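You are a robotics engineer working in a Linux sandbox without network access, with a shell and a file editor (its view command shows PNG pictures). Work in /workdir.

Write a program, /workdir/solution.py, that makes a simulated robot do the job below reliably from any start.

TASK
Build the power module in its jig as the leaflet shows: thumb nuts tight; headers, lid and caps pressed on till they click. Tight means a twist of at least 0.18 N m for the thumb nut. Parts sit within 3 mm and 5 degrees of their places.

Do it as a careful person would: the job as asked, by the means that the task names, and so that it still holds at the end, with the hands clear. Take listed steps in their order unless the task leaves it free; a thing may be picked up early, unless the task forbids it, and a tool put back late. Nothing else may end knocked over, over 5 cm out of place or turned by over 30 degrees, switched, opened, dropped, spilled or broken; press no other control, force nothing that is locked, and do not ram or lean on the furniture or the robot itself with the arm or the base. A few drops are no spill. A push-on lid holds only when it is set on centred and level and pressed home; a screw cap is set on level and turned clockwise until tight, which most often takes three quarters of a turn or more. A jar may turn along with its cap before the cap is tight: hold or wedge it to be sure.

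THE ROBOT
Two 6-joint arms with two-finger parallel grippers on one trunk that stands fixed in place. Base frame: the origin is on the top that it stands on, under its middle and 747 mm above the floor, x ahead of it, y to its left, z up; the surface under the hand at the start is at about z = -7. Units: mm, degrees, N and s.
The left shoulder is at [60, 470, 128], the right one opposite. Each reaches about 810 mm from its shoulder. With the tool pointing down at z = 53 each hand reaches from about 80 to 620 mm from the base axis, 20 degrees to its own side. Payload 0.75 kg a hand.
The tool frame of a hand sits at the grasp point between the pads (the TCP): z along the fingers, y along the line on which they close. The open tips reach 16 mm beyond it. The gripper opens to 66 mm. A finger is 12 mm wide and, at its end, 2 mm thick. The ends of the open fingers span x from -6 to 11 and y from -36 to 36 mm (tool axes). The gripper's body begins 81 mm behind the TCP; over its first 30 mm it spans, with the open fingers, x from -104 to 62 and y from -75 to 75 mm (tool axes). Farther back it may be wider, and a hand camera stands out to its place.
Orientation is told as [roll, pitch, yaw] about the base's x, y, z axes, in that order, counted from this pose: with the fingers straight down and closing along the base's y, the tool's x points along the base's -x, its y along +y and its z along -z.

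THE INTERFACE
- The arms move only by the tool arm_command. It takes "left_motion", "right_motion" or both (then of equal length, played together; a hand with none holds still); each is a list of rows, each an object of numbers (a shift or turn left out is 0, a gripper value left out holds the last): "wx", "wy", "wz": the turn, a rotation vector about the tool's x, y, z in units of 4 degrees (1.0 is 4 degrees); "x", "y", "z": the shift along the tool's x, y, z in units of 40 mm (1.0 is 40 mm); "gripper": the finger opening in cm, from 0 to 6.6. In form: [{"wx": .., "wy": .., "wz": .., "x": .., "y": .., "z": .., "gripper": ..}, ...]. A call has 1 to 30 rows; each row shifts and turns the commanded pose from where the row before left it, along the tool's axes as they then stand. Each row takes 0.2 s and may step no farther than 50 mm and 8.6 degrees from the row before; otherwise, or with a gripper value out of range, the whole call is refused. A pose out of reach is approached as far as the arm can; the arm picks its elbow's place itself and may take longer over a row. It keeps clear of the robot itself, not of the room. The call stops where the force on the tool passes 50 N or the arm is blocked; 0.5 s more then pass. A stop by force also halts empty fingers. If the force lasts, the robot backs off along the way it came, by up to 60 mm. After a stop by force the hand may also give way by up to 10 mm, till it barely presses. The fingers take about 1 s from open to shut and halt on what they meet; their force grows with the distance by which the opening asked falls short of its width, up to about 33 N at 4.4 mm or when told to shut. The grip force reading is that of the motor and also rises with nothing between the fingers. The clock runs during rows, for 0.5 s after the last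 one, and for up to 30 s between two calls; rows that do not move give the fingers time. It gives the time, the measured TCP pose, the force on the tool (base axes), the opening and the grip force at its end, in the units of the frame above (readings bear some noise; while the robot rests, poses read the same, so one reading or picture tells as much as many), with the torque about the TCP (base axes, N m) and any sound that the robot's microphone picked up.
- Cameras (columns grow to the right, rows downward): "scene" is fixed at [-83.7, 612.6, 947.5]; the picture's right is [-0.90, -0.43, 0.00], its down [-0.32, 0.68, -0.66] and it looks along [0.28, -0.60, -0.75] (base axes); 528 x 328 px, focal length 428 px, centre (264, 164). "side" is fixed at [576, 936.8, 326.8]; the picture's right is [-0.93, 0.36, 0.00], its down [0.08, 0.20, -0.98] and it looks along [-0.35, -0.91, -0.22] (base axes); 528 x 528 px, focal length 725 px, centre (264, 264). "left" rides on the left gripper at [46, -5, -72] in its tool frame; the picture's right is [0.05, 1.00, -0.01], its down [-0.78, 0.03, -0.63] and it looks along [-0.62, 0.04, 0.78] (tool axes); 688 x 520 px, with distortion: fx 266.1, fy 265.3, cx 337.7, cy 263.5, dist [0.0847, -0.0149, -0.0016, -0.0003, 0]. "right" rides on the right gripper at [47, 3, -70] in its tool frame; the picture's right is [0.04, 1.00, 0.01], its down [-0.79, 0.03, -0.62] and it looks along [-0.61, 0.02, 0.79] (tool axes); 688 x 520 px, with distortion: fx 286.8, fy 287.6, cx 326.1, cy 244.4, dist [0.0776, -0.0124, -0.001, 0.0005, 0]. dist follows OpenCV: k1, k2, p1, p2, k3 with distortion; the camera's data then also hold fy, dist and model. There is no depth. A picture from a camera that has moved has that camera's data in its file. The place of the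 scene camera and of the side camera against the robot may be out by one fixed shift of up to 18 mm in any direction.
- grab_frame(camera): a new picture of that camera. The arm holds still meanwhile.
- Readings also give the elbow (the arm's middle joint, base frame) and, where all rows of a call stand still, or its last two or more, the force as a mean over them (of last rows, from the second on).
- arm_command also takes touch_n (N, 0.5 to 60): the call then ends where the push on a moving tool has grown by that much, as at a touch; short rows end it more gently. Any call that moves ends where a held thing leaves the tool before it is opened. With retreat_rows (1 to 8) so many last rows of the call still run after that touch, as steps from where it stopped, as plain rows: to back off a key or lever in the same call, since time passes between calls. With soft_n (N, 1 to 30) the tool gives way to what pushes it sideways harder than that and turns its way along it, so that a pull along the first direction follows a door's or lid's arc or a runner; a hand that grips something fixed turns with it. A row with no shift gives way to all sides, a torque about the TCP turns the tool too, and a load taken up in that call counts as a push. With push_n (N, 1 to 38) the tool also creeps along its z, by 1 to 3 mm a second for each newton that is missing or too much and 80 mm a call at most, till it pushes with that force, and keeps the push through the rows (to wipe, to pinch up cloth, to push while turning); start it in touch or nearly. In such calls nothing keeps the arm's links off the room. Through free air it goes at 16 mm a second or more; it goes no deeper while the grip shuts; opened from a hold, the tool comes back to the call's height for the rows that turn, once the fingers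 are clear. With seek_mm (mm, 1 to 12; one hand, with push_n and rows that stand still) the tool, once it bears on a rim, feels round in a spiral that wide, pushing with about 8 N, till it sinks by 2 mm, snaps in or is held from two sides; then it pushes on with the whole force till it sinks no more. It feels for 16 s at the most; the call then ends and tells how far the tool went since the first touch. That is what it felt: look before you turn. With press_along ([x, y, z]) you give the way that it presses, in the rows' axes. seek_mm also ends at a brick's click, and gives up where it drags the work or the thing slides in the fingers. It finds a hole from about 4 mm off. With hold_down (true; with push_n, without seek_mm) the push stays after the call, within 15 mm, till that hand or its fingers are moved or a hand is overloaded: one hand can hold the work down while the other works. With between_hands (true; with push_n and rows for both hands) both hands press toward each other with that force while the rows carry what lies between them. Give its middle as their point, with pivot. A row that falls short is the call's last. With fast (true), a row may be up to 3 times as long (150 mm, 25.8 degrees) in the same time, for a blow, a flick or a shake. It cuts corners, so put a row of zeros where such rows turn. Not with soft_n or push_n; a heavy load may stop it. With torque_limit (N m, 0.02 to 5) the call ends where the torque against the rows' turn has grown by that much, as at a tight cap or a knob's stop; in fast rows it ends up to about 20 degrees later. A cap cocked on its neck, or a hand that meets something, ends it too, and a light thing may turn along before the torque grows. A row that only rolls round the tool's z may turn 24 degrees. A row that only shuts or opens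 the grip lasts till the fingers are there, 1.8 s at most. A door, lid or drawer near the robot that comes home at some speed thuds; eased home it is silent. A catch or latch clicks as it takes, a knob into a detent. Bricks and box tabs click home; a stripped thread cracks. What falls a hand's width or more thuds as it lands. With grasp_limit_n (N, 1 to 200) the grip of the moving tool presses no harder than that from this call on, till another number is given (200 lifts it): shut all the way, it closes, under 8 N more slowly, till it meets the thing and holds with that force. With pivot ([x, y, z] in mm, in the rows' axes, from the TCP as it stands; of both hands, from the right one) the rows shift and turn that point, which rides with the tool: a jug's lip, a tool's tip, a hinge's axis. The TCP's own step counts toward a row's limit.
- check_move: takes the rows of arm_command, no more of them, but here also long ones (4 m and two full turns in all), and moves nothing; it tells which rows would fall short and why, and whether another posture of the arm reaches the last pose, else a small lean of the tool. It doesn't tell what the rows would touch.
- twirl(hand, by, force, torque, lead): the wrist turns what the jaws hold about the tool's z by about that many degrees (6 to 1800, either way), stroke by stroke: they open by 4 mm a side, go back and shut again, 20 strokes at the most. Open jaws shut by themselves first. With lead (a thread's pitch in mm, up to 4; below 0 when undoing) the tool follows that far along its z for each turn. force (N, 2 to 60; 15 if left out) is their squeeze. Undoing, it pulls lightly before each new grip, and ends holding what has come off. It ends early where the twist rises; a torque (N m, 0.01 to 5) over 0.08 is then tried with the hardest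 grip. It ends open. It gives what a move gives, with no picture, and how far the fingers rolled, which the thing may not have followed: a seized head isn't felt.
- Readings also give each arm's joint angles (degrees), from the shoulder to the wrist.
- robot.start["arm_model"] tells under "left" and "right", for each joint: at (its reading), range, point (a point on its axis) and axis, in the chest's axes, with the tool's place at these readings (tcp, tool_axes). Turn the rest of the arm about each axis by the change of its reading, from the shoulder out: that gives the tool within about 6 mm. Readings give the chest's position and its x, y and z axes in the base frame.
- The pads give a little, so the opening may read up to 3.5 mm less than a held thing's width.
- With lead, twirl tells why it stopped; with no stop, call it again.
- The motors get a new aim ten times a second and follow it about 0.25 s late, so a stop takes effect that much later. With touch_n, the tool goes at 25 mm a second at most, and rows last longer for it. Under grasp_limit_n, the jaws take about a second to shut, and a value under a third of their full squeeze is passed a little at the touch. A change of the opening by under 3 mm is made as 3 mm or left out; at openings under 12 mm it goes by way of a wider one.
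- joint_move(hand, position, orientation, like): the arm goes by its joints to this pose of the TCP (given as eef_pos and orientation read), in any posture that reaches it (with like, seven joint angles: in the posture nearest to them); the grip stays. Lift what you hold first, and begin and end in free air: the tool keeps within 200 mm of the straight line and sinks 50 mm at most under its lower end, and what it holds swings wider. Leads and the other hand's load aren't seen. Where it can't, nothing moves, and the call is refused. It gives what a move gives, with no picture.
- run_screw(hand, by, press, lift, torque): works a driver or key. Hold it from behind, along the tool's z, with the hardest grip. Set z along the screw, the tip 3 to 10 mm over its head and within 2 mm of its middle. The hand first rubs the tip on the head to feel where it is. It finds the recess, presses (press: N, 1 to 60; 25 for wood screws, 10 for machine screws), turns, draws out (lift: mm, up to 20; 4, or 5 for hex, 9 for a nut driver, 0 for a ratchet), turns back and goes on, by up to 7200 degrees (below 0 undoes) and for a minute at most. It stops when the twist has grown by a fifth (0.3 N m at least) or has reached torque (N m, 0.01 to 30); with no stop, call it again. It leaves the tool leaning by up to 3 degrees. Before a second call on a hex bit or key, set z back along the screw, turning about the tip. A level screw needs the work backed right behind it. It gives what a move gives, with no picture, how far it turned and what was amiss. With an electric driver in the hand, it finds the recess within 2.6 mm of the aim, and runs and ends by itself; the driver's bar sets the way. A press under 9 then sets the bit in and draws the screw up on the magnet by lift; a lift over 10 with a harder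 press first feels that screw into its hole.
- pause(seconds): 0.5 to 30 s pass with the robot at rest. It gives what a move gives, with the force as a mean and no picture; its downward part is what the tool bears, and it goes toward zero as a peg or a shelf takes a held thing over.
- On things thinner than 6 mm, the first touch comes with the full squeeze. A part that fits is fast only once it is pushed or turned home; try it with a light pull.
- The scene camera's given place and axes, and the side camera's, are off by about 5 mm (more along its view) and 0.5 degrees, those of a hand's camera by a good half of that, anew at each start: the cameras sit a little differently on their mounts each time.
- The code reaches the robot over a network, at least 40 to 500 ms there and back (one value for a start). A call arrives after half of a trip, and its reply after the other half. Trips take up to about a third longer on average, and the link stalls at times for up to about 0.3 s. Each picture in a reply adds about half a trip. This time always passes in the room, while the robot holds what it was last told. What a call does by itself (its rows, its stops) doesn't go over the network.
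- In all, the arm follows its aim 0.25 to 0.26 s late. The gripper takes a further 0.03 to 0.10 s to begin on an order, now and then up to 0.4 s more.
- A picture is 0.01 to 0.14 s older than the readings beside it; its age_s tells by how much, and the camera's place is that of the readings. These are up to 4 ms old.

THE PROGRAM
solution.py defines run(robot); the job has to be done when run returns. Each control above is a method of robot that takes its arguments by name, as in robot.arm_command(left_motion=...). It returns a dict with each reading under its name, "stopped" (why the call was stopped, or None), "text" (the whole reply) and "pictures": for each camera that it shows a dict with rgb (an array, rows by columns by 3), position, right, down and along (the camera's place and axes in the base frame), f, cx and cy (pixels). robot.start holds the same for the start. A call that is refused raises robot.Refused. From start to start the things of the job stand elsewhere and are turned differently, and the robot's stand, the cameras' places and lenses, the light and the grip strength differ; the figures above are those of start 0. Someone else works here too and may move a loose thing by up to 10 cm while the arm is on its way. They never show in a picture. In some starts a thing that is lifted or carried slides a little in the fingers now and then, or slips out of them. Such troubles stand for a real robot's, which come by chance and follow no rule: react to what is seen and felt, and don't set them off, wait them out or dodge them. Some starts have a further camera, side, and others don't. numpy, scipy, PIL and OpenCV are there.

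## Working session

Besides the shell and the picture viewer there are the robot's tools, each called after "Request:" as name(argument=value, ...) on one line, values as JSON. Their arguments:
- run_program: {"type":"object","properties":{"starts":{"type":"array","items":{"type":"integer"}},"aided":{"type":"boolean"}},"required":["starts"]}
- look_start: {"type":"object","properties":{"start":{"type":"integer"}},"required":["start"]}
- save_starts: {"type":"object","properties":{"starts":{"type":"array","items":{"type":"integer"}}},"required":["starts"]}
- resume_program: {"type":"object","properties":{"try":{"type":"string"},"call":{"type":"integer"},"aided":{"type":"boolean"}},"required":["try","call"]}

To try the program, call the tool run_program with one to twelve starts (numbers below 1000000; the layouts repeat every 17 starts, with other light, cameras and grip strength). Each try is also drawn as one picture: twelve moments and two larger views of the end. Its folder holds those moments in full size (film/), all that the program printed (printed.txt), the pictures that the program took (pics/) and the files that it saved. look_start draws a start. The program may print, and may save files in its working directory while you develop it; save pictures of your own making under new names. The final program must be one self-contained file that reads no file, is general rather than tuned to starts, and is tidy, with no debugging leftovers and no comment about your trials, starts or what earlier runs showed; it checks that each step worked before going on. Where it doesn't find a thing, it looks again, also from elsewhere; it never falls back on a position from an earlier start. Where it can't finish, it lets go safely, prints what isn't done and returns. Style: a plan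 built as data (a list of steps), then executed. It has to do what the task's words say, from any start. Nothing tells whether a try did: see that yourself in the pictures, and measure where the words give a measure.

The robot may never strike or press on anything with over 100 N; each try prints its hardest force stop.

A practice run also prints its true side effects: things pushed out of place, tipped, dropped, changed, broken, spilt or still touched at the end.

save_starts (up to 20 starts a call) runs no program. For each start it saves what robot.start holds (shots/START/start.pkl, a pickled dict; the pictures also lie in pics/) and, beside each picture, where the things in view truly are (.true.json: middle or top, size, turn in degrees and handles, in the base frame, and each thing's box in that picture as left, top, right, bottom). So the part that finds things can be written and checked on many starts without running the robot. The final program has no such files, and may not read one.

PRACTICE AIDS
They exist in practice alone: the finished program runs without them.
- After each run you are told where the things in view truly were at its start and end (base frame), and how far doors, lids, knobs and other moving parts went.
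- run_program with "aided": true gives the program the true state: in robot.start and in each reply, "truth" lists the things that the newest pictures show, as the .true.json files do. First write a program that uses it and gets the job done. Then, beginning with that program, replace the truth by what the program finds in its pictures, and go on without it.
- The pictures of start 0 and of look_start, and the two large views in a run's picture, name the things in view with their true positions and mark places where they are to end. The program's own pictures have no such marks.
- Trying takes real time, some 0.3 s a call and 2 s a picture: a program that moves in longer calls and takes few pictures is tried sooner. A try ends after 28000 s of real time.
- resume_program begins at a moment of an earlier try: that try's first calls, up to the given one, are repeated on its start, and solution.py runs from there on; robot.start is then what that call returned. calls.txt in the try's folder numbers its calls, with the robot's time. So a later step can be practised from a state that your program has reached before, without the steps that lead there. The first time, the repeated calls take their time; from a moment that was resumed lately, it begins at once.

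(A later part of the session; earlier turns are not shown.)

```bash
cd /workdir && cat src/10_geometry.py src/20_hand.py src/40_arm.py
```

```text
"""Builds the power module in its jig, as the leaflet shows.

The hand cameras first calibrate both arms against the jig. Every part is then found by its
colour, measured by fitting the edges of its model, carried to its seat and checked there.
Lengths are in mm, forces in N; a "place" is a 4 x 4 pose in the base frame.
"""
import contextlib
import itertools
import re
from collections import namedtuple
from dataclasses import dataclass

import cv2
import numpy as np

DEG = np.pi / 180
X, Y, Z = np.eye(3)


# ---------------------------------------------------------------- geometry

def unit(v):
    return v / (np.linalg.norm(v, axis=-1, keepdims=True) + 1e-12)


def shift(offset):
    """The pose (or stack of poses) that only shifts."""
    offset = np.asarray(offset, float)
    pose = np.tile(np.eye(4), offset.shape[:-1] + (1, 1))
    pose[..., :3, 3] = offset
    return pose


def spin(axis, angle):
    """The pose (or stack of poses) that only turns about axis 'x', 'y' or 'z'."""
    i, j = {'x': (1, 2), 'y': (2, 0), 'z': (0, 1)}[axis]
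    pose = np.tile(np.eye(4), np.shape(angle) + (1, 1))
    pose[..., i, i] = pose[..., j, j] = np.cos(angle)
    pose[..., j, i], pose[..., i, j] = np.sin(angle), -np.sin(angle)
    return pose


def inv(pose):
    result = pose.copy()
    result[..., :3, :3] = np.swapaxes(pose[..., :3, :3], -1, -2)
    result[..., :3, 3:] = -result[..., :3, :3] @ pose[..., :3, 3:]
    return result


def apply(pose, points):
    """Points moved by one pose, or a list of points moved by each of a stack of poses."""
    moved = np.asarray(points, float) @ np.swapaxes(pose[..., :3, :3], -1, -2)
    return moved + (pose[:3, 3] if pose.ndim == 2 else pose[..., None, :3, 3])


def twist(vector):
    """The pose for a shift and a rotation vector."""
    pose = shift(vector[:3])
    pose[:3, :3] = cv2.Rodrigues(np.asarray(vector[3:6], float))[0]
    return pose


def untwist(pose):
    turn = pose[:3, :3]
    sine = (turn - turn.T)[[2, 0, 1], [1, 2, 0]] / 2
    angle = np.arctan2(np.linalg.norm(sine), (np.trace(turn) - 1) / 2)
    return np.r_[pose[:3, 3], unit(sine) * angle if angle < 3 else cv2.Rodrigues(turn)[0].ravel()]


def adjoint(pose):
    """Carries a small twist from a pose's own axes to those of its parent."""
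    turn = pose[:3, :3]
    return np.block([[turn, np.cross(pose[:3, 3], turn.T).T], [np.zeros((3, 3)), turn]])


def angle_between(a, b):
    return np.arccos(np.clip((unit(a) * unit(b)).sum(-1), -1, 1))


def turn_onto(a, b):
    """The shortest turn that takes direction a to direction b."""
    return twist(np.r_[0, 0, 0, unit(np.cross(a, b)) * angle_between(a, b)])


def grid(*axes):
    """Every combination of the given values, one flat array for each axis."""
    return [a.ravel() for a in np.meshgrid(*[np.asarray(a, float) for a in axes], indexing='ij')]


def around(count):
    return np.arange(count) * 2 * np.pi / count


DOWN = spin('y', np.pi)


# ---------------------------------------------------------------- shapes

Disc = namedtuple('Disc', 'diameter x y', defaults=(0, 0))
Solid = namedtuple('Solid', 'outline foot top edges', defaults=('top foot side',))
Mark = namedtuple('Mark', 'outline height facing', defaults=(1,))


def box(length, width, x=0, y=0):
    return np.array([[-1, -1], [1, -1], [1, 1], [-1, 1]]) * [length / 2, width / 2] + [x, y]


def at_height(points, z):
    return np.c_[points, np.full(len(points), float(z))]


def trace(outline, step):
    """Points along a disc or an anticlockwise polygon, with their outward normals."""
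    if isinstance(outline, Disc):
        angles = around(max(10, int(np.pi * outline.diameter / min(step, 2.5))))
        normals = np.c_[np.cos(angles), np.sin(angles)]
        return outline[1:] + outline.diameter / 2 * normals, normals
    points, normals = [], []
    for a, b in zip(outline, np.roll(outline, -1, 0)):
        count = max(3, int(np.linalg.norm(b - a) / step))
        points.append(a + np.outer((np.arange(count) + .75) / (count + .5), b - a))
        normals.append(np.tile(unit(b - a)[::-1] * [1, -1], (count, 1)))
    return np.vstack(points), np.vstack(normals)


class Hull:
    """A union of convex bodies, each given by its planes (outward normal, distance)."""

    def __init__(self, bodies):
        self.planes = np.vstack(bodies)
        self.first = np.cumsum([0] + [len(body) for body in bodies[:-1]])

    def distance(self, points):
        beyond = points @ self.planes[:, :3].T - self.planes[:, 3]
        return np.maximum.reduceat(beyond, self.first, 1).min(1)

    def hides(self, points, eye, grow=-.15):
        """Whether the hull lies between each point and the eye."""
        beyond = points @ self.planes[:, :3].T - self.planes[:, 3] - grow
        slope = (eye - points) @ self.planes[:, :3].T
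        slope[abs(slope) < 1e-9] = 1e-9
        enter = np.maximum.reduceat(np.where(slope < 0, -beyond / slope, 0), self.first, 1)
        leave = np.minimum.reduceat(np.where(slope > 0, -beyond / slope, 1), self.first, 1)
        return (np.maximum(enter, 0) < np.minimum(leave, 1)).any(1)


class Shape(Hull):
    """A model made of upright prisms and flat marks, with the edges that a camera sees."""

    def __init__(self, solids, marks=(), step=3, scale=1.):
        bodies, skin, edges, rounds = [], [], [np.zeros((0, 12))], [np.zeros((0, 5))]
        for outline, foot, top, shown in solids:
            points, normals = trace(outline, step)
            out = at_height(normals, 0)
            for name, z, facing in (('top', top, Z), ('foot', foot, -Z)):
                skin.append(at_height(points[::4], z))
                if name in shown:
                    edges.append(np.c_[at_height(points, z), np.cross(Z, out), out, 0 * out + facing])
                if 'outline' in shown:
                    edges.append(np.c_[at_height(points, z), np.cross(Z, out), np.tile(-facing[2] * out + .08 * Z, 2)])
            count = int((top - foot) / step) if 'side' in shown else 0
            heights = foot + (top - foot) * (np.arange(count) + .75) / (count + .5)
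            if isinstance(outline, Disc):
                rounds += [[[outline.x, outline.y, outline.diameter / 2, z, way]] for z in heights for way in (-1, 1)]
                walls = np.c_[np.cos(around(12)), np.sin(around(12))]
                reach = walls @ outline[1:] + .485 * outline.diameter
            else:
                walls = unit(np.roll(outline, -1, 0) - outline)[:, ::-1] * [1, -1]
                reach = (walls * outline).sum(1)
                out = at_height(walls, 0)
                edges += [np.c_[at_height(outline, z), 0 * out + Z, out, np.roll(out, 1, 0)] for z in heights]
            bodies.append(np.vstack([np.c_[at_height(walls, 0), reach], [0, 0, 1, top], [0, 0, -1, -foot]]))
        for outline, z, facing in marks:
            points, normals = trace(outline, step)
            out = at_height(normals, 0)
            edges.append(np.c_[at_height(points, z), np.cross(Z, out), 0 * out + facing * Z, 0 * out + facing * Z])
        super().__init__(bodies)
        self.edges, self.rounds, self.skin = np.vstack(edges), np.vstack(rounds), np.vstack(skin) * scale
        self.planes[:, 3] *= scale
        self.edges[:, :3] *= scale
        self.rounds[:, :4] *= scale
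        self.low, self.high = self.skin.min(0), self.skin.max(0)
        self.middle = (self.low + self.high) / 2

    def seen_from(self, eye):
        """The edge points that an eye sees, and the way that the edge runs at each."""
        points, along, face, other_face = np.split(self.edges, 4, 1)
        sight = unit(eye - points)
        facing = np.maximum((sight * face).sum(1), (sight * other_face).sum(1)) > .08
        x, y, radius, z, way = self.rounds.T
        bearing = np.arctan2(eye[1] - y, eye[0] - x)
        bearing += way * np.arccos(radius / np.maximum(radius, np.hypot(eye[0] - x, eye[1] - y)))
        limbs = np.c_[x + radius * np.cos(bearing), y + radius * np.sin(bearing), z]
        points, along = np.vstack([points[facing], limbs]), np.vstack([along[facing], 0 * limbs + Z])
        seen = (abs((unit(eye - points) * along).sum(1)) < .97) & ~self.hides(points, eye)
        return points[seen], along[seen]


@dataclass(eq=False)
class Thing:
    name: str
    shape: Hull
    place: np.ndarray

    @property
    def middle(self):
        return apply(self.place, self.shape.middle)

    def hides(self, points, eye, grow):
        local = inv(self.place)
        return self.shape.hides(apply(local, points), apply(local, eye), grow)
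# ---------------------------------------------------------------- the hand's shape

# Sections of a finger in tool axes: z, least and greatest x, inner and outer y beyond half the opening.
FINGER = np.array([[15.7, -1.2, 8.5, .2, 1.9], [0, -7.5, 11.8, 1.4, 8.7], [-20, -15.5, 16.2, 3, 17.7],
                   [-40, -23.2, 22.5, 4.5, 25.5], [-50, -25, 28, 5.8, 26.7], [-72, -21, 21, 7, 30]])
TIP = np.array([3.6, 0, 15.7])


def finger_corners(depths, opening, grow=0.):
    """Corners of both fingers' sections at the given tool z: [finger, section, corner, xyz]."""
    z, x0, x1, y0, y1 = [np.interp(depths, FINGER[::-1, 0], column[::-1]) for column in FINGER.T]
    corners = np.stack([np.c_[x, y + opening / 2, z + grow]
                        for x in (x0 - grow, x1 + grow) for y in (y0 - grow, y1 + grow)], 1)
    return np.stack([corners, corners * [1, -1, 1]])


def hand_balls(opening):
    """Balls (x, y, z, radius) in tool axes that cover the fingers, the hand and the wrist."""
    corners = finger_corners([15.7, 12, 8, 4, 0, -6, -13, -21, -30, -40, -50, -62], opening)
    fingers = np.concatenate([corners, (corners[:, :, :2] + corners[:, :, 2:]) / 2], 2).reshape(-1, 3)
    rail = [(x, y, -85, 19) for x in (-11, 11) for y in range(-64, 65, 16)]
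    camera = [(52, y, -80, 14) for y in (-5, 5)]
    bracket = [(x, y, z, 19) for x, z in ((-97, -111), (-78, -121), (-55, -124), (-30, -105)) for y in (-11, 11)]
    wrist = [(0, 0, z, 42) for z in (-130, -165, -200)]
    return np.vstack([np.c_[fingers, np.clip(-fingers[:, 2] / 15, 0, 4)], rail, camera, bracket, wrist])


def coarse_hand_balls(opening):
    balls = hand_balls(opening)
    return balls[(balls[:, 3] > 4) | np.isin(balls[:, 2], (15.7, -13, -50))]
# ---------------------------------------------------------------- the arms

UPPER_ARM, FOREARM, HAND = np.array([59.55, 0, 300]), 300., 199.75
LIMITS = np.array([[-120, -95, 24, -160, 14, -170], [120, 66, 165, 160, 121, 170]]) * DEG
COMPLIANCE = np.array([1, .25, .3, .45, .35, 3]) * DEG / 1000      # radians for each N mm at a joint
SAG = np.array([0, .16, .25, .35, .27, 0]) * DEG / 1000            # the same for the arm's own weight
DEAD_BAND = np.array([.27, .12, .5, .15, .15, .38]) * DEG          # how far friction lets a joint trail
DEAD_BAND_PER_LOAD = np.array([0, .085, 0, 0, 0, 0]) * DEG / 1000
STILL = {'x': 0.}


class Trouble(Exception):
    """Something didn't go as planned; the step may be tried anew."""


class GiveUp(Exception):
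    """The job can't be finished."""


def links(joints):
    """The six joints' frames and then the tool's, from the shoulder; joints may be a stack."""
    frames, frame = [], np.eye(4)
    for axis, angle, link in zip('zyyzyz', np.moveaxis(joints, -1, 0),
                                 (0 * Z, UPPER_ARM, FOREARM * Z, 0 * Z, HAND * Z, 0 * Z)):
        frames.append(frame @ spin(axis, angle))
        frame = frames[-1] @ shift(link)
    return frames + [frame]


def joints_for(tool):
    """The joint angles for a tool pose, or a stack of them, from the shoulder; nan if out of reach."""
    x, y, z = np.moveaxis(tool[..., :3, 3] - HAND * tool[..., :3, 2], -1, 0)
    upper, crank = np.linalg.norm(UPPER_ARM), np.arctan2(UPPER_ARM[0], UPPER_ARM[2])
    cosine = (x * x + y * y + z * z - upper ** 2 - FOREARM ** 2) / (2 * upper * FOREARM)
    bend = np.arccos(np.where(abs(cosine) <= 1, cosine, np.nan))
    waist = np.arctan2(y, x)
    lean = np.arctan2(np.hypot(x, y), z) - np.arctan2(FOREARM * np.sin(bend), upper + FOREARM * cosine)
    wrist = spin('y', -lean - bend) @ spin('z', -waist) @ tool
    return np.stack([waist, lean - crank, bend + crank, np.arctan2(wrist[..., 1, 2], wrist[..., 0, 2]),
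                     np.arccos(np.clip(wrist[..., 2, 2], -1, 1)), np.arctan2(wrist[..., 2, 1], -wrist[..., 2, 0])], -1)


def joint_axes(frames):
    return np.array([frame[:3, k] for frame, k in zip(frames, (2, 1, 1, 2, 1, 2))])


def torques(frames, point, force):
    """What a force at a point of the hand asks of each joint."""
    levers = point - np.array([frame[:3, 3] for frame in frames[:6]])
    return (np.cross(levers, force) * joint_axes(frames)).sum(1)


def weight_torques(frames, payload):
    shoulder, elbow, wrist, tool = [frames[k][:3, 3] for k in (1, 2, 4, 6)]
    weights = [(1, 7.8, .32 * shoulder + .68 * elbow), (2, 7.2, .37 * elbow + .63 * wrist),
               (4, 9.4, .51 * wrist + .49 * tool), (4, payload, tool)]
    return sum(torques(frames, point, -weight * Z) * (np.arange(6) <= last) for last, weight, point in weights)


def spare_travel(joints):
    """The least distance of any joint from its limits, in degrees; negative beyond them."""
    return np.nan_to_num(np.minimum(joints - LIMITS[0], LIMITS[1] - joints).min(-1) / DEG, nan=-99)


def own_gap(joints, opening):
    """How far the hand is from the zones round its own base and upper arm that the robot keeps it out of."""
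    frames, balls = links(np.nan_to_num(joints)), coarse_hand_balls(opening)
    gaps = [np.maximum(np.hypot(at[..., 0], at[..., 1]) - radius, at[..., 2] - top) - balls[:, 3]
            for at, radius, top in ((apply(frames[6], balls[:, :3]), 105, -40),
                                    (apply(inv(frames[1]) @ frames[6], balls[:, :3]), 40, 250))]
    return np.minimum(*gaps).min(-1)


class Arm:
    """One arm: its readings, its calibration, and motion that allows for sag and friction."""

    clicks = 0      # how many it has heard

    def __init__(self, robot, side):
        self.robot, self.side = robot, side
        self.sign = 1 if side == 'left' else -1
        self.shoulder = shift(np.add(robot.start['chest position'], [60, 470 * self.sign, 0]))
        self.errors = np.zeros(18)          # twist of the base, offsets of the joints, twist of the camera
        self.calibrated = False
        self.grey = (120, 120, 105)         # how the camera shows the trays
        self.payload = 0.
        self.trail = np.zeros((3, 6))       # what each joint has lately trailed beyond the model, by direction
        self.tried = []                     # the tool poses that it has worked in during this step
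        self.note(robot.start)
        self.aim = self.reading
        self.mounts = []
        self.photograph()

    def note(self, reply):
        roll, pitch, yaw = np.array(reply[self.side + '_orientation']) * DEG
        self.reading = shift(reply[self.side + '_eef_pos']) @ spin('z', yaw) @ spin('y', pitch) @ spin('x', roll) @ DOWN
        self.joints = self.joints_read_at(self.reading)
        self.opening = reply[self.side + '_grip_width']
        self.reply = reply

    def photograph(self):
        raw = self.robot.grab_frame(camera=self.side)['pictures'][self.side]
        if not self.calibrated:
            self.mounts.append(untwist(inv(self.reading) @ camera_pose(raw)))
            self.mount = twist(np.mean(self.mounts, 0))
        return Picture(raw, self)

    @property
    def base(self):
        return self.shoulder @ twist(self.errors[:6])

    @property
    def eye(self):
        """The camera's true pose in tool axes."""
        return self.mount @ twist(self.errors[12:])

    @property
    def tool(self):
        return self.tool_at(self.joints)

    def joints_read_at(self, reading):
        return joints_for(inv(self.shoulder) @ reading)

    def frames_at(self, joints):
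        return [self.base @ frame for frame in links(joints + self.errors[6:12])]

    def tool_at(self, joints):
        return self.base @ links(joints + self.errors[6:12])[-1]

    def solve(self, tool):
        """The joint readings at which the tool truly has this pose."""
        return joints_for(inv(self.base) @ tool) - self.errors[6:12]

    def aim_for(self, joints, way=0):
        """The joint angles to ask for, past these by what the joints will sag and trail when they come this way."""
        load = weight_torques(links(joints), self.payload)
        return joints - SAG * load + way * (DEAD_BAND + DEAD_BAND_PER_LOAD * abs(load)) + self.trail[way, range(6)]

    def call(self, control, **arguments):
        """Works one of the robot's controls; false if a row fell short, and a stop raises Trouble."""
        self.note(getattr(self.robot, control)(**arguments))
        self.clicks += bool(re.search(r'heard:.*(snap|click)', self.reply['text']))
        fell_short = 'out of reach' in self.reply['text']
        if self.reply['stopped'] or fell_short:
            self.aim = self.shoulder @ links(self.aim_for(self.joints))[-1]
        if self.reply['stopped']:
            raise Trouble(f'the {self.side} arm stopped: {self.reply["stopped"]}')
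        return not fell_short

    def command(self, rows, **options):
        return all([self.call('arm_command', **{self.side + '_motion': rows[first:first + 30]}, **options)
                    for first in range(0, len(rows), 30)])

    def send(self, aims, rest=1):
        """Asks for these joint angles one after the other, then rests for so many rows."""
        rows = []
        if np.isnan(aims).any():
            raise Trouble(f'a pose is out of the {self.side} arm\'s reach')
        for aim in self.shoulder @ links(np.array(aims))[-1]:
            step = untwist(inv(self.aim) @ aim)
            count = int(max(np.linalg.norm(step[:3]) / 49, np.linalg.norm(step[3:]) / (8.5 * DEG))) + 1
            for k in range(count):
                row = untwist(inv(twist(step * k / count)) @ twist(step * (k + 1) / count))
                rows.append(dict(zip(('x', 'y', 'z', 'wx', 'wy', 'wz'), map(float, row / np.repeat([40, 4 * DEG], 3)))))
            self.aim = aim
        if not self.command(rows + [STILL] * rest):
            self.jump(aims[-1])

    def follow(self, path, rest=1):
        """Moves through these joint angles."""
        aims, reached, way = [], self.joints, np.zeros(6, int)
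        for joints in path:
            moving = abs(joints - reached) > np.array([.03, .05, .08, .1, .12, .15]) * DEG
            way = np.where(moving, np.where(joints > reached, 1, -1), way)
            reached = np.where(moving, joints, reached)
            aims.append(self.aim_for(joints, way))
        self.send(aims, rest)

    def line(self, *tools, step=10., rest=1):
        """Moves the tool in straight lines through these true poses, by so many mm a row."""
        path, here = [], self.tool
        for tool in tools:
            move = untwist(inv(here) @ tool)
            count = int(max(np.linalg.norm(move[:3]) / step, np.linalg.norm(move[3:]) / (5 * DEG))) + 1
            path += [here @ twist(move * (k + 1) / count) for k in range(count)]
            here = tool
        self.follow(self.solve(np.array(path)), rest)

    def jump(self, aim):
        """Asks for joint angles near by as one joint move, which is truer than rows and ends any drift between them."""
        if np.isnan(aim).any():
            raise Trouble(f'a pose is out of the {self.side} arm\'s reach')
        pose = self.shoulder @ links(aim)[-1]
        turn = pose @ DOWN
        angles = np.arctan2(turn[2, 1], turn[2, 2]), -np.arcsin(turn[2, 0]), np.arctan2(turn[1, 0], turn[0, 0])
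        as_read = np.insert(aim * np.where([1, 0, 0, 1, 0, 1], -self.sign, 1), 2, 0)
        try:
            self.call('joint_move', hand=self.side, position=pose[:3, 3].tolist(),
                      orientation=np.degrees(angles).tolist(), like=np.degrees(as_read).tolist())
        except self.robot.Refused as refusal:
            raise Trouble(f'the {self.side} arm was refused a move: {refusal}') from None
        self.aim = pose

    def relax(self):
        """Stays in place and stops pushing."""
        with contextlib.suppress(Trouble):
            self.jump(self.aim_for(self.joints))

    def come_down(self, tool, point, tolerance, tries=4):
        """Lowers the tool onto a pose in free air, anew if need be, until a point of it lands within tolerance.

        Every joint comes from the same side each time, so that its friction is alike and can be learnt.
        """
        goal = self.solve(tool)
        back = self.solve(shift(9 * Z) @ tool) - goal
        way = np.where(back * [0, 1, 1, 1, 1, 0] < 0, 1, -1)
        back = -way * np.maximum(abs(back), np.array([.3, .3, .5, .4, .4, .6]) * DEG)
        for attempt in range(tries):
            self.jump(self.aim_for(goal + back, np.where(goal + back > self.joints, 1, -1)))
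            self.jump(self.aim_for(goal, way))
            miss = apply(self.tool, point) - apply(tool, point)
            print('    down', robot_n(), miss, (self.joints - goal) / DEG)  #D
            if attempt and miss[2] > 2:
                break
            self.trail[way, range(6)] += (.5 if attempt else .7) * np.clip(goal - self.joints, -.4 * DEG, .4 * DEG)
            self.trail = np.clip(self.trail, -.6 * DEG, .6 * DEG)
            if np.linalg.norm(miss * [1, 1, .6]) < tolerance * (1 + attempt / 6):
                break

    def nudge(self, offset, force=0.):
        """Shifts the aim by an offset, and beyond that by what it takes to press down this much harder."""
        frames = self.frames_at(self.joints)
        change = self.solve(shift(offset) @ frames[6]) - self.joints
        self.jump(self.joints_read_at(self.aim) + change + COMPLIANCE * torques(frames, apply(frames[6], TIP), -force * Z))

    def roll(self, angle):
        """Turns the hand clockwise about its own axis by so many degrees."""
        count = int(np.ceil(abs(angle) / 23))
        self.aim = self.aim @ spin('z', angle * DEG)
        self.command([{'wz': angle / count / 4}] * count)

    @property
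    def twist_felt(self):
        """The torque against a clockwise turn of the hand, in N m."""
        return -self.reading[:3, 2] @ self.reply[self.side + '_moment']

    @property
    def force_felt(self):
        return np.linalg.norm(self.reply[self.side + '_wrist_force'])

    def wiggle(self, angle):
        """Rocks the wrist by so many degrees to all sides, so that a held part slips off the ledge that it bears on."""
        aim, star = self.joints_read_at(self.aim), np.repeat(3 * around(7), 2)
        self.send([*(aim + angle * DEG * np.c_[0 * star, 0 * star, 0 * star, np.cos(star), np.sin(star), np.sin(2 * star)]), aim])

    def grip(self, opening, **options):
        self.command([{'gripper': float(np.clip(opening, 0, 66)) / 10}], **options)
```

```bash
cd /workdir && cat src/70_calibration.py src/78_survey.py src/80_grasping.py
```

```text
# ---------------------------------------------------------------- calibration against the jig and the trays

LANDMARKS = {'jig': (0, 0, 0), 'left tray': (-270, 55, 0), 'right tray': (270, 45, 0)}    # as screwed down, from the jig
Sighting = namedtuple('Sighting', 'picture name pose scale information')


class Calibration:
    """Finds the arms' errors, the jig's place and the size of things together."""

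    ARM_SPREAD = np.r_[[2] * 3, np.array([.5, .5, .5, 1.5, 1, 1, 3, 3, 3.5]) * DEG, [4] * 3, [.3 * DEG] * 3]
    READING_NOISE = np.diag(np.repeat([.2, .04 * DEG], 3) ** 2)
    LOTS = np.random.default_rng(0)

    def __init__(self, bench, jig):
        self.bench, self.pictures, self.sightings = bench, [], []
        self.spread = np.r_[self.ARM_SPREAD, self.ARM_SPREAD, 60, 60, 8, .2, .04]
        self.expected = np.r_[np.zeros(36), jig[:2, 3], bench.top, np.arctan2(jig[1, 0], jig[0, 0]), bench.scale]
        self.values, self.covariance = self.expected.copy(), np.diag(self.spread ** 2)
        self.publish()

    def columns(self, arm):
        return np.r_[18 * self.bench.arms.index(arm) + np.arange(18), 36:41]

    def landmark(self, name):
        place = shift(self.values[36:39]) @ spin('z', self.values[39]) @ shift(LANDMARKS[name])
        return place, 1. if name == 'left tray' else self.values[40]

    def publish(self):
        self.bench.top, self.bench.scale = self.values[[38, 40]]
        for name in LANDMARKS:
            place, scale = self.landmark(name)
            self.bench.fixtures[name] = Thing(name, model(name, scale), place)

    def slopes(self, arm, joints, name):
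        """How a landmark's pose in the camera changes with each unknown that bears on it."""
        frames, (place, scale) = arm.frames_at(joints), self.landmark(name)
        to_camera, axes = inv(frames[6] @ arm.eye), joint_axes(frames)
        turns = np.c_[np.cross([frame[:3, 3] for frame in frames[:6]], axes), axes].T
        in_base = np.c_[-adjoint(arm.base), -turns, -adjoint(inv(to_camera)),
                        np.eye(6)[:, :3], adjoint(self.landmark('jig')[0])[:, 5]]
        nearer = -(to_camera @ place)[:3, 3] / scale * (name != 'left tray')
        return np.c_[adjoint(to_camera) @ in_base, np.r_[nearer, 0, 0, 0]]

    def doubt(self, picture, name):
        """By how many pixels a landmark may lie from where it is expected in a picture."""
        columns = self.columns(picture.arm)
        middle = apply(inv(picture.camera), self.bench.fixtures[name].middle)
        slopes = (adjoint(shift(-middle)) @ self.slopes(picture.arm, picture.joints, name))[:3]
        return np.sqrt(np.trace(slopes @ self.covariance[np.ix_(columns, columns)] @ slopes.T)) * 300 / np.linalg.norm(middle)

    def sight(self, picture, name):
        """Measures a landmark in a picture, if that shows it clearly; while much is in doubt, only the jig is trusted."""
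        thing, camera = self.bench.fixtures[name], picture.camera
        doubt = self.doubt(picture, name)
        radii, slide = ((12, 9, 7, 5, 4, 3, 2), int(min(48, 2.5 * doubt))) if doubt > 1.6 else ((4, 3, 2), 0)
        found = fit(thing.shape, thing.place, [View(picture, camera)], np.repeat([1, .4], 3) * np.clip(doubt, 2, 15),
                    radii, slide=slide)
        if name == 'jig' and found.score < .88 and (found.count or slide):
            found = max([found, *jig_fits(self.bench, picture)], key=lambda found: found.score)
        needed = np.interp(doubt, (2, 6), (.7, .82) if name == 'jig' else (.45, 1))
        if found.score < needed or found.count < .4 * len(thing.shape.edges):
            return False
        carry = adjoint(shift(-apply(found.place, thing.shape.middle)) @ camera)
        information = carry.T @ found.information @ carry / (1 if name == 'jig' else 6)
        information = information @ np.linalg.inv(np.eye(6) + self.READING_NOISE @ information)
        self.sightings.append(Sighting(picture, name, inv(camera) @ found.place, self.landmark(name)[1], information))
        return True

    def solve(self, rounds=4):
        """Fits all unknowns to the sightings; gives how badly each sighting fits."""
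        for count in range(rounds):
            normal, pull, misfits = np.diag(self.spread ** -2), (self.expected - self.values) / self.spread ** 2, []
            for picture, name, pose, assumed_scale, information in self.sightings:
                place, scale = self.landmark(name)
                predicted = inv(picture.camera) @ place
                predicted[:3, 3] *= assumed_scale / scale
                error = untwist(pose @ inv(predicted))
                misfits.append(error @ information @ error)
                slopes, columns = self.slopes(picture.arm, picture.joints, name), self.columns(picture.arm)
                weighted = slopes.T @ information / (1 + misfits[-1] / 25 * (count > 1))
                normal[np.ix_(columns, columns)] += weighted @ slopes
                pull[columns] += weighted @ error
            self.covariance = np.linalg.inv(normal)
            self.values = self.values + self.covariance @ pull
            for index, arm in enumerate(self.bench.arms):
                arm.errors = self.values[18 * index:][:18]
        self.publish()
        return np.array(misfits)

    def add(self, picture):
        """Takes in a picture; gives the landmarks that it shows."""
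        self.pictures.append(picture)
        shown = [name for name in LANDMARKS if self.sight(picture, name)]
        self.solve()
        return shown

    def most_telling(self, arm, name, postures):
        """The posture whose view of the landmark would teach the most for the way there."""
        columns = self.columns(arm)
        covariance, noise = self.covariance[np.ix_(columns, columns)], 3 * self.READING_NOISE
        postures = postures[self.LOTS.permutation(len(postures))[:120]]
        gains = [np.linalg.slogdet(noise + slopes @ covariance @ slopes.T)[1]
                 for slopes in (self.slopes(arm, joints, name) for joints in postures)]
        return postures[np.argmax(gains - .6 * abs(postures - arm.joints).max(1))]

    def view(self, arm, name):
        """Sights a landmark from a telling side; an arm's first views are from above, where it is easiest to make out."""
        for _ in range(3):
            slants = (0, 22, 42) if sum(sighting.picture.arm is arm for sighting in self.sightings) > 1 else (0, 18)
            postures = self.bench.viewpoints(arm, self.bench.fixtures[name].middle,
                                             (190, 250) if name == 'jig' else (230, 280), slants, around(8))
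            if len(postures):
                self.bench.travel(arm, self.most_telling(arm, name, postures))
                if name in self.add(arm.photograph()):
                    return
                print('not sighted', robot_n(), name)  #D

    def finish(self):
        """Measures all pictures anew, now that it is known where to look in them."""
        for _ in range(3):
            self.sightings = []
            for picture, name in itertools.product(self.pictures, LANDMARKS):
                self.sight(picture, name)
            misfits = self.solve(5)
        print('cal', self.values[36:], [(s.picture.arm.side[0] + s.name[0], round(v)) for s, v in zip(self.sightings, misfits) if v > 25], len(misfits))  #D
        floors = np.hstack([sheet(self.bench.fixtures[name].place @ shift(5.5 * Z), 180, 220, 12) for name in list(LANDMARKS)[1:]])
        for arm in self.bench.arms:
            if sum(sighting.picture.arm is arm and misfit < 25 for sighting, misfit in zip(self.sightings, misfits)) < 8:
                raise Trouble(f'the {arm.side} arm could not be calibrated')
            arm.calibrated = True
            arm.grey = np.nanmedian([picture.colours_at(floors) for picture in self.pictures if picture.arm is arm], (0, 1, 2))
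        for picture in self.pictures:
            picture.blind, picture.masks = picture.finger_mask(1), {}
# ---------------------------------------------------------------- the first look round

LEAFLET_TILT = shift(5 * Z) @ spin('x', 60.2 * DEG)
SURVEY = ((70, 130), (260, 60), (430, 60), (500, 330), (380, 430), (270, 300), (100, 290))   # on the arm's own side
JIG_MARKS = (('white', (0, -40, 10), 300, 1500), ('white', (0, 0, BED), 3000, 8000), ('warm', (-65, -38.3, 10), 60, 300))   # with areas
HEADER_TINTS = {'blue header': (-1, 0, 1), 'green header': (-.6, 1.2, -.6), 'yellow header': (.8, .3, -1.1)}


def look_down(bench, arm, target, distance=290, slants=(0, 15, 30, 45)):
    """Takes a picture of a place from as nearly above it as the arm can; None if it can't."""
    postures = bench.viewpoints(arm, target, [distance], slants, around(8))
    if len(postures):
        eyes = (arm.tool_at(postures) @ arm.eye)[:, :3, 3]
        bench.travel(arm, postures[np.argmin(2 * angle_between(eyes - target, Z) + abs(postures - arm.joints).max(1))])
        return arm.photograph()


def jig_fits(bench, picture):
    """The jig fitted round each patch that may be its label, its block or its triangle."""
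    shape, view = model('jig', bench.scale), View(picture, picture.camera)
    edge_field = picture.edge_field(np.zeros((1, 2)), 999, 1.5)
    for colour, point, least, most in JIG_MARKS:
        for spot in spots(bench, picture, colour):
            if least < spot.area < most:
                at = picture.on_level(spot.pixel, bench.top + point[2])[0]
                guesses = shift(at) @ spin('z', np.arange(-170, -9, 4) * DEG) @ shift(np.multiply(point, -bench.scale))
                for guess in sweep(shape, guesses, view, edge_field, 6, 2):
                    found = fit(shape, guess, [view], (15, 15, 15, 4, 4, 6), (12, 9, 7, 5, 4, 3, 2, 2))
                    if found.count > 130:
                        yield found


def find_jig(bench):
    """Looks for the jig ahead of the robot; the longer that takes, the more of it may be covered."""
    targets = (190, 50), (130, 20), (250, 130), (250, -40), (150, 150), (150, -100)
    for looks, (distance, arm, (x, y)) in enumerate(itertools.product((290, 340), bench.arms, targets)):
        picture = look_down(bench, arm, np.array([x, y, bench.top]), distance)
        best = max(jig_fits(bench, picture) if picture else (), key=lambda found: found.score, default=None)
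        print('jig?', best and (round(best.score, 2), best.count))  #D
        if best and best.score > max(.7, .92 - .015 * looks):
            return best.place, picture
    raise Trouble('the jig was not found')


def likely_leaflet(bench):
    return bench.fixtures['jig'].place @ shift(220 * Y) @ LEAFLET_TILT


def find_leaflet(bench, pictures, needed):
    """The leaflet's place behind the jig, if its outline fits the pictures as well as needed."""
    shape = model('leaflet')
    x, y, turn = grid(np.arange(-100, 101, 25), np.arange(160, 296, 15), np.arange(-12, 13, 3) * DEG)
    guesses = bench.fixtures['jig'].place @ shift(np.c_[x, y, 0 * x]) @ spin('z', turn) @ LEAFLET_TILT
    views = sorted((View(picture, picture.camera, .5) for picture in pictures),
                   key=lambda view: -len(visible_edges(view, shape, likely_leaflet(bench))[0]))[:10]
    starts = [start for view in views[:4]
              for start in sweep(shape, guesses, view, view.picture.edge_field(np.zeros((1, 2)), 999, 2.5), 16)]
    for _ in range(2):
        fits = sorted((fit(shape, start, views, (20, 20, 2, 1, 1, 4), (12, 9, 7, 5, 3, 2)) for start in starts),
                      key=lambda found: -found.score)
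        starts = [found.place for found in fits[:3]]
        print('leaflet', [round(found.score, 2) for found in fits])  #D
    if fits and fits[0].score > needed:
        bench.fixtures['leaflet'] = Thing('leaflet', shape, fits[0].place)
        return fits[0].place


def headers_shown(picture, leaflet):
    """The headers from left to right, as printed under the row of three red caps; None if unclear."""
    print_ = picture.colours_at(sheet(leaflet @ shift(TOP_VIEW), 130, 80, .5)) / np.float32(picture.arm.grey)
    tint = cv2.blur(np.nan_to_num(print_ / (print_.sum(2, keepdims=True) + .3)), (15, 7))
    pitch, drop = 47, 48
    redness = tint[..., 0] - 2 * tint[..., 1]
    row_of_three = np.min([redness[:-drop, k * pitch:][:, :len(redness[0]) - 2 * pitch] for k in range(3)], 0)
    row, column = np.unravel_index(cv2.GaussianBlur(row_of_three, (0, 0), 5).argmax(), row_of_three.shape)
    tints = tint[row + drop, column + pitch * np.arange(3)] @ np.transpose(list(HEADER_TINTS.values()))
    print('caps', row, column, row_of_three[row, column], tints.ravel())  #D
    if row_of_three[row, column] > .1 and sorted(tints.argmax(1)) == [0, 1, 2] and tints.max(1).min() > .08:
        return [list(HEADER_TINTS)[k] for k in tints.argmax(1)]


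def read_leaflet(bench, pictures):
    """Finds the leaflet, and reads from it which header goes where."""
    leaflet = find_leaflet(bench, pictures, .8)
    for looks, (distance, arm) in enumerate(itertools.product((230, 290, 190), bench.arms[::-1])):
        guess = likely_leaflet(bench) if leaflet is None else leaflet
        target = apply(guess, TOP_VIEW)
        postures = bench.viewpoints(arm, target, [distance], (25, 40, 55), around(24))
        if len(postures):
            tools = arm.tool_at(postures)
            askew = angle_between((tools @ arm.eye)[:, :3, 3] - target, guess[:3, 2])
            bench.travel(arm, postures[np.argmin(2 * askew + abs(tools[:, :3, 0] @ guess[:3, 0]) + abs(postures - arm.joints).max(1) / 5)])
            pictures.append(arm.photograph())
            leaflet = find_leaflet(bench, pictures, .75 - .05 * looks) if leaflet is None else leaflet
            headers = None if leaflet is None else headers_shown(pictures[-1], leaflet)
            if headers:
                return headers
    raise Trouble('the leaflet could not be read')


def look_round(bench):
    """Calibrates both arms while they look over the whole bench; gives the pictures."""
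    for arm in bench.arms:
        arm.relax()
    room = model('room for the leaflet')
    bench.fixtures['leaflet'] = Thing('leaflet', room, shift(370 * X) @ spin('z', -90 * DEG) @ LEAFLET_TILT)
    jig, picture = find_jig(bench)
    calibration = Calibration(bench, jig)
    calibration.add(picture)
    bench.fixtures['leaflet'].place = bench.fixtures['jig'].place @ shift(165 * Y) @ LEAFLET_TILT
    bench.fixtures['wall'] = Thing('wall', model('wall'), bench.fixtures['jig'].place)
    for arm in bench.arms:
        for name in ['jig'] * 5 + [arm.side + ' tray'] * 3 + ['jig'] * 4:
            calibration.view(arm, name)
        for x, y in SURVEY:
            picture = look_down(bench, arm, np.array([x, y * arm.sign, bench.top]))
            if picture:
                calibration.add(picture)
    calibration.finish()
    bench.shapes = {name: model(kind.model, bench.scale) for name, kind in KINDS.items()}
    return calibration.pictures
# ---------------------------------------------------------------- choosing a grasp

PAD = np.array([3.6, 0, 12])        # where the fingers bear on a part, in tool axes
ALL_ROUND, LEANS = np.arange(0, 360, 15), np.arange(-60, 61, 7.5)

# How a model may be taken: its width there, the points between the pads, and the hand's turns and leans
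# from straight down when the model rests in the given way.
Grip = namedtuple('Grip', 'width points turns leans rest', defaults=(ALL_ROUND, LEANS, UPRIGHT))
GRIPS = {
    'plate': [Grip(53.8, [(x, 0, z) for x in (0, -8, 8) for z in (0, 2, 4.2)], (0, 180), LEANS[5:-5])],
    'housing': [Grip(54, [(x, 0, z) for x in (0, -17, 17) for z in (8, 12)], (0, 180), LEANS[5:-5])],
    'nut': [Grip(26.4, [(0, 0, 27.5)]), Grip(26.4, [(0, 0, 28.5)], (0, 180), LEANS[4:-4:2], ON_EDGE),
            Grip(35.1, [(0, 0, 17.5)], (90, 270), LEANS[4:-4:2], ON_EDGE),
            Grip(26.4, [(0, 0, 27.5)], ALL_ROUND, (-52.5, -45, -37.5, 0, 37.5, 45, 52.5), ON_HEAD),
            Grip(14.9, [(0, 0, 13)], ALL_ROUND, (-45, 0, 45), ON_HEAD)],
    'substrate': [Grip(11.8, [(0, 8, 26)]), Grip(11.8, [(0, 8, 22)], ALL_ROUND, (-120, -100, -80, 80, 100, 120))],
    'header': [Grip(18.1, [(0, y, 19) for y in (0, 1, 2, 3, 4)], (90, 270)), Grip(7.9, [(0, 0, 19)], (0, 180)),
               Grip(18.1, [(0, y, z) for y in (1.5, 3) for z in (7, 13, 20)], (90, 270), LEANS[4:-4:2], LYING),
               Grip(26.1, [(x, y, 13) for y in (1.5, 3) for x in (-4, 0, 4)], (0, 180), LEANS[4:-4:2], LYING),
               Grip(7.9, [(2, 0, 13)], (0, 180), LEANS[4:-4:2], ON_EDGE)],
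    'lid': [Grip(41.5, [(x, 0, z) for x in (-17.25, 17.25, -46, 46) for z in (12.5, 14.5)], (0, 180), LEANS[5:-5])],
    'cap': [Grip(18.9, [(0, 0, 7), (0, 0, 9)]), Grip(18.9, [(0, 0, 6.5)], (0, 180), LEANS[2:-2:2], ON_EDGE),
            Grip(18.9, [(0, 0, 6.5)], ALL_ROUND, (-45, 45), ON_HEAD)],
}
REGRASP_COST = 4        # how much awkwardness it is worth to save setting a part down on the way


@dataclass(eq=False)
class Grasp:
    part: Part
    arm: Arm
    hold: np.ndarray        # the part's pose in tool axes
    width: float
    origin: np.ndarray      # the place that the part is taken from
    target: np.ndarray      # the place that it is taken to
    final: bool             # false if it is only set down there for a better grasp
    cost: float


def holds_of(bench, part):
    """Every way to hold a part: its poses in tool axes, the widths, and how much each is disliked."""
    holds, widths, dislike = [], [], []
    for width, points, turns, leans, rest in GRIPS[part.kind.model]:
        turn, point, lean = grid(turns, range(len(points)), leans)
        at = np.array(points)[point.astype(int)]
        hand = spin('z', turn * DEG) @ spin('y', lean * DEG) @ DOWN @ shift(-PAD)
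        holds.append(inv(shift(at * bench.scale) @ inv(rest) @ hand))
        widths.append(0 * turn + width * bench.scale)
        dislike.append(np.linalg.norm((at - points[0]) * [.03, .3, .3], axis=1))
    return np.vstack(holds), np.concatenate(widths), np.concatenate(dislike)


def strain(arm, tools):
    """How awkward these tool poses are for an arm; infinite where it can't come to them or leave them."""
    poses = np.array([shift(-8 * Z) @ tools, shift(45 * Z) @ tools, tools @ shift(-55 * Z)])
    joints, shoulder = arm.solve(poses), arm.shoulder[:2, 3]
    reach, corner = poses[..., :2, 3] - HAND * poses[..., :2, 2] - shoulder, [TRUNK_FRONT, 0] - shoulder
    nearest = np.minimum(reach @ corner / (reach ** 2).sum(-1), 1)[..., None] * reach
    spare = np.minimum(spare_travel(joints), (np.linalg.norm(nearest - corner, axis=-1) - 55) / 2).min(0)
    folded = (spare > 2) & (joints[0, :, 2] > 130 * DEG)
    spare[folded] = np.minimum(spare[folded], own_gap(joints[:, folded], 36).min(0) - 6)
    lean = angle_between(tools[:, :3, 2], -Z) / DEG
    cost = (lean / 25) ** 2 + (np.maximum(20 - spare, 0) / 8) ** 2
    for tried in arm.tried:
        change = inv(tried) @ tools
        cost += (np.linalg.norm(change[:, :3, 3], axis=1) < 40) * (.5 + 2 * np.exp(4 * (np.trace(change, 0, 1, 2) - 4)))
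    return np.where(spare > 2, cost, np.inf)


def crowding(bench, tools, opening, part):
    """How near the hand comes to other things at these poses and on its way there; infinite if it touches."""
    balls = hand_balls(min(opening, 66))
    body = balls[balls[:, 3] > 4]
    balls = np.vstack([balls, body - [0, 0, 28, 0], body - [0, 0, 55, 0]])
    gaps = bench.distance(apply(tools, balls[:, :3]), [part]) - balls[:, 3] - np.clip(-balls[:, 2] / 16, 0, 6)
    return np.where((gaps > 0).all(1), (np.maximum(4 - gaps, 0) ** 2).sum(1) / 60, np.inf)


def seen_end_on(arm, part, holds):
    """A cost for the holds in which the camera looks along a tall part, and so can't tell its tilt."""
    eyes = apply(inv(holds), arm.eye[None, :3, 3])[:, 0] - part.shape.middle
    return 9 * np.clip((32 - angle_between(eyes, Z) / DEG) / 12, 0, 1) * (part.shape.high[2] > part.shape.high[0])


def free_spots(bench, part, count=12):
    """Level spots that are clear of everything and easy to reach."""
    radius = np.linalg.norm(part.shape.high - part.shape.low) / 2 + 8
    reach, angle = grid(np.linspace(0, radius, 4), around(16))
    spots = np.c_[tuple(grid(np.arange(100, 480, 25), np.arange(-450, 451, 25), bench.top + np.array([0, 5.4])))]
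    discs = spots[:, None] + np.c_[reach * np.cos(angle), reach * np.sin(angle), 0 * angle]
    borne = bench.distance(discs - Z, bench.parts).max(1) < 0
    clear = np.min([bench.distance(discs + height * Z, [part]).min(1) for height in (2, 12)], 0) > 1
    spots = spots[borne & clear]
    awkward = np.hypot(spots[:, 0] - 300, abs(spots[:, 1]) - 170) - 8 * bench.distance(spots + 45 * Z, [part])
    chosen = []
    for spot in spots[np.argsort(awkward)]:
        if len(chosen) < count and all(np.linalg.norm(spot - other) > 70 for other in chosen):
            chosen.append(spot)
    return chosen


def stopovers(bench, part):
    """Places where a part can be set down for a new grasp."""
    rests = [rest for rest in part.kind.rests if abs(rest[2, :3]).max() > .999]
    for spot, rest in itertools.product(free_spots(bench, part), rests):
        height = -apply(rest, part.shape.skin - part.shape.middle)[:, 2].min()
        yield from shift(spot + height * Z) @ spin('z', around(12)) @ rest @ shift(-part.shape.middle)


def cheapest_way(bench, part, targets, between=()):
    """The first grasp on the best way of a part to any of the targets, over any places between; None if there is none."""
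    holds, widths, dislike = holds_of(bench, part)
    places, to_tool = [part.place, *targets, *between], inv(holds)
    costs = np.full((len(places), 2, len(holds)), np.inf)
    for cost, place in zip(costs, places):
        tools = place @ to_tool
        usable = (abs(tools[:, 2, 1]) < .42) & (tools[:, 2, 2] < -.49)
        cost[:, usable] = [strain(arm, tools[usable]) + 10 * tools[usable, 2, 1] ** 2 for arm in bench.arms]
    costs[1:1 + len(targets)] += seen_end_on(bench.busy, part, holds)
    links_, is_target = costs.reshape(len(places), -1), np.isin(np.arange(len(places)) - 1, range(len(targets)))
    carry = REGRASP_COST + np.tile(dislike, 2)
    checked = set()
    while True:
        to_go = np.where(is_target, 0, np.inf)
        for _ in range(3):
            onward = links_ + to_go[:, None]
            totals = links_ + carry + onward.min(0)
            to_go = np.where(is_target, 0, totals.min(1))
        if np.isinf(to_go[0]):
            return None
        way = [0]
        while not is_target[way[-1]]:
            way.append(onward[:, totals[way[-1]].argmin()].argmin())
        if checked.issuperset(way):
            arm, hold = divmod(totals[0].argmin(), len(holds))
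            return Grasp(part, bench.arms[arm], holds[hold], widths[hold], part.place, places[way[1]], len(way) == 2, to_go[0])
        for index, width in itertools.product(set(way) - checked, set(widths)):
            usable = np.isfinite(costs[index]).any(0) & (widths == width)
            opening = width + (8 if is_target[index] else 12)
            costs[index][:, usable] += crowding(bench, places[index] @ to_tool[usable], opening, part)
        checked.update(way)


def choose_grasp(bench, part, place):
    """How to take a part on its way to a place: straight there if that is easy, else over a stopover."""
    turn_to_rest(part)
    direct = cheapest_way(bench, part, turned(part, place))
    if direct and direct.cost < 2.5 * REGRASP_COST:
        return direct
    return cheapest_way(bench, part, turned(part, place), stopovers(bench, part))


def turned(part, place):
    """All places that are as good as this one, by the part's symmetry."""
    return place @ spin('z', around(part.kind.symmetry))


def nearest_turn(part, place):
    """Of the places as good as this one, that which is turned most like the part now."""
    turn = inv(place) @ part.place
    angle, notch = np.arctan2(turn[1, 0] - turn[0, 1], turn[0, 0] + turn[1, 1]), 2 * np.pi / part.kind.symmetry
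    return place @ spin('z', angle if part.kind.symmetry > 2 else notch * round(angle / notch))


def turn_to_rest(part):
    """Turns a part by its symmetry, which changes nothing, so that it is most like one of its rests."""
    if part.kind.symmetry > 2:
        part.place = part.place @ spin('z', np.arctan2(part.place[2, 1], part.place[2, 0]))
    elif part.kind.symmetry == 2 and part.place[2, :2].sum() < 0:
        part.place = part.place @ spin('z', np.pi)
```

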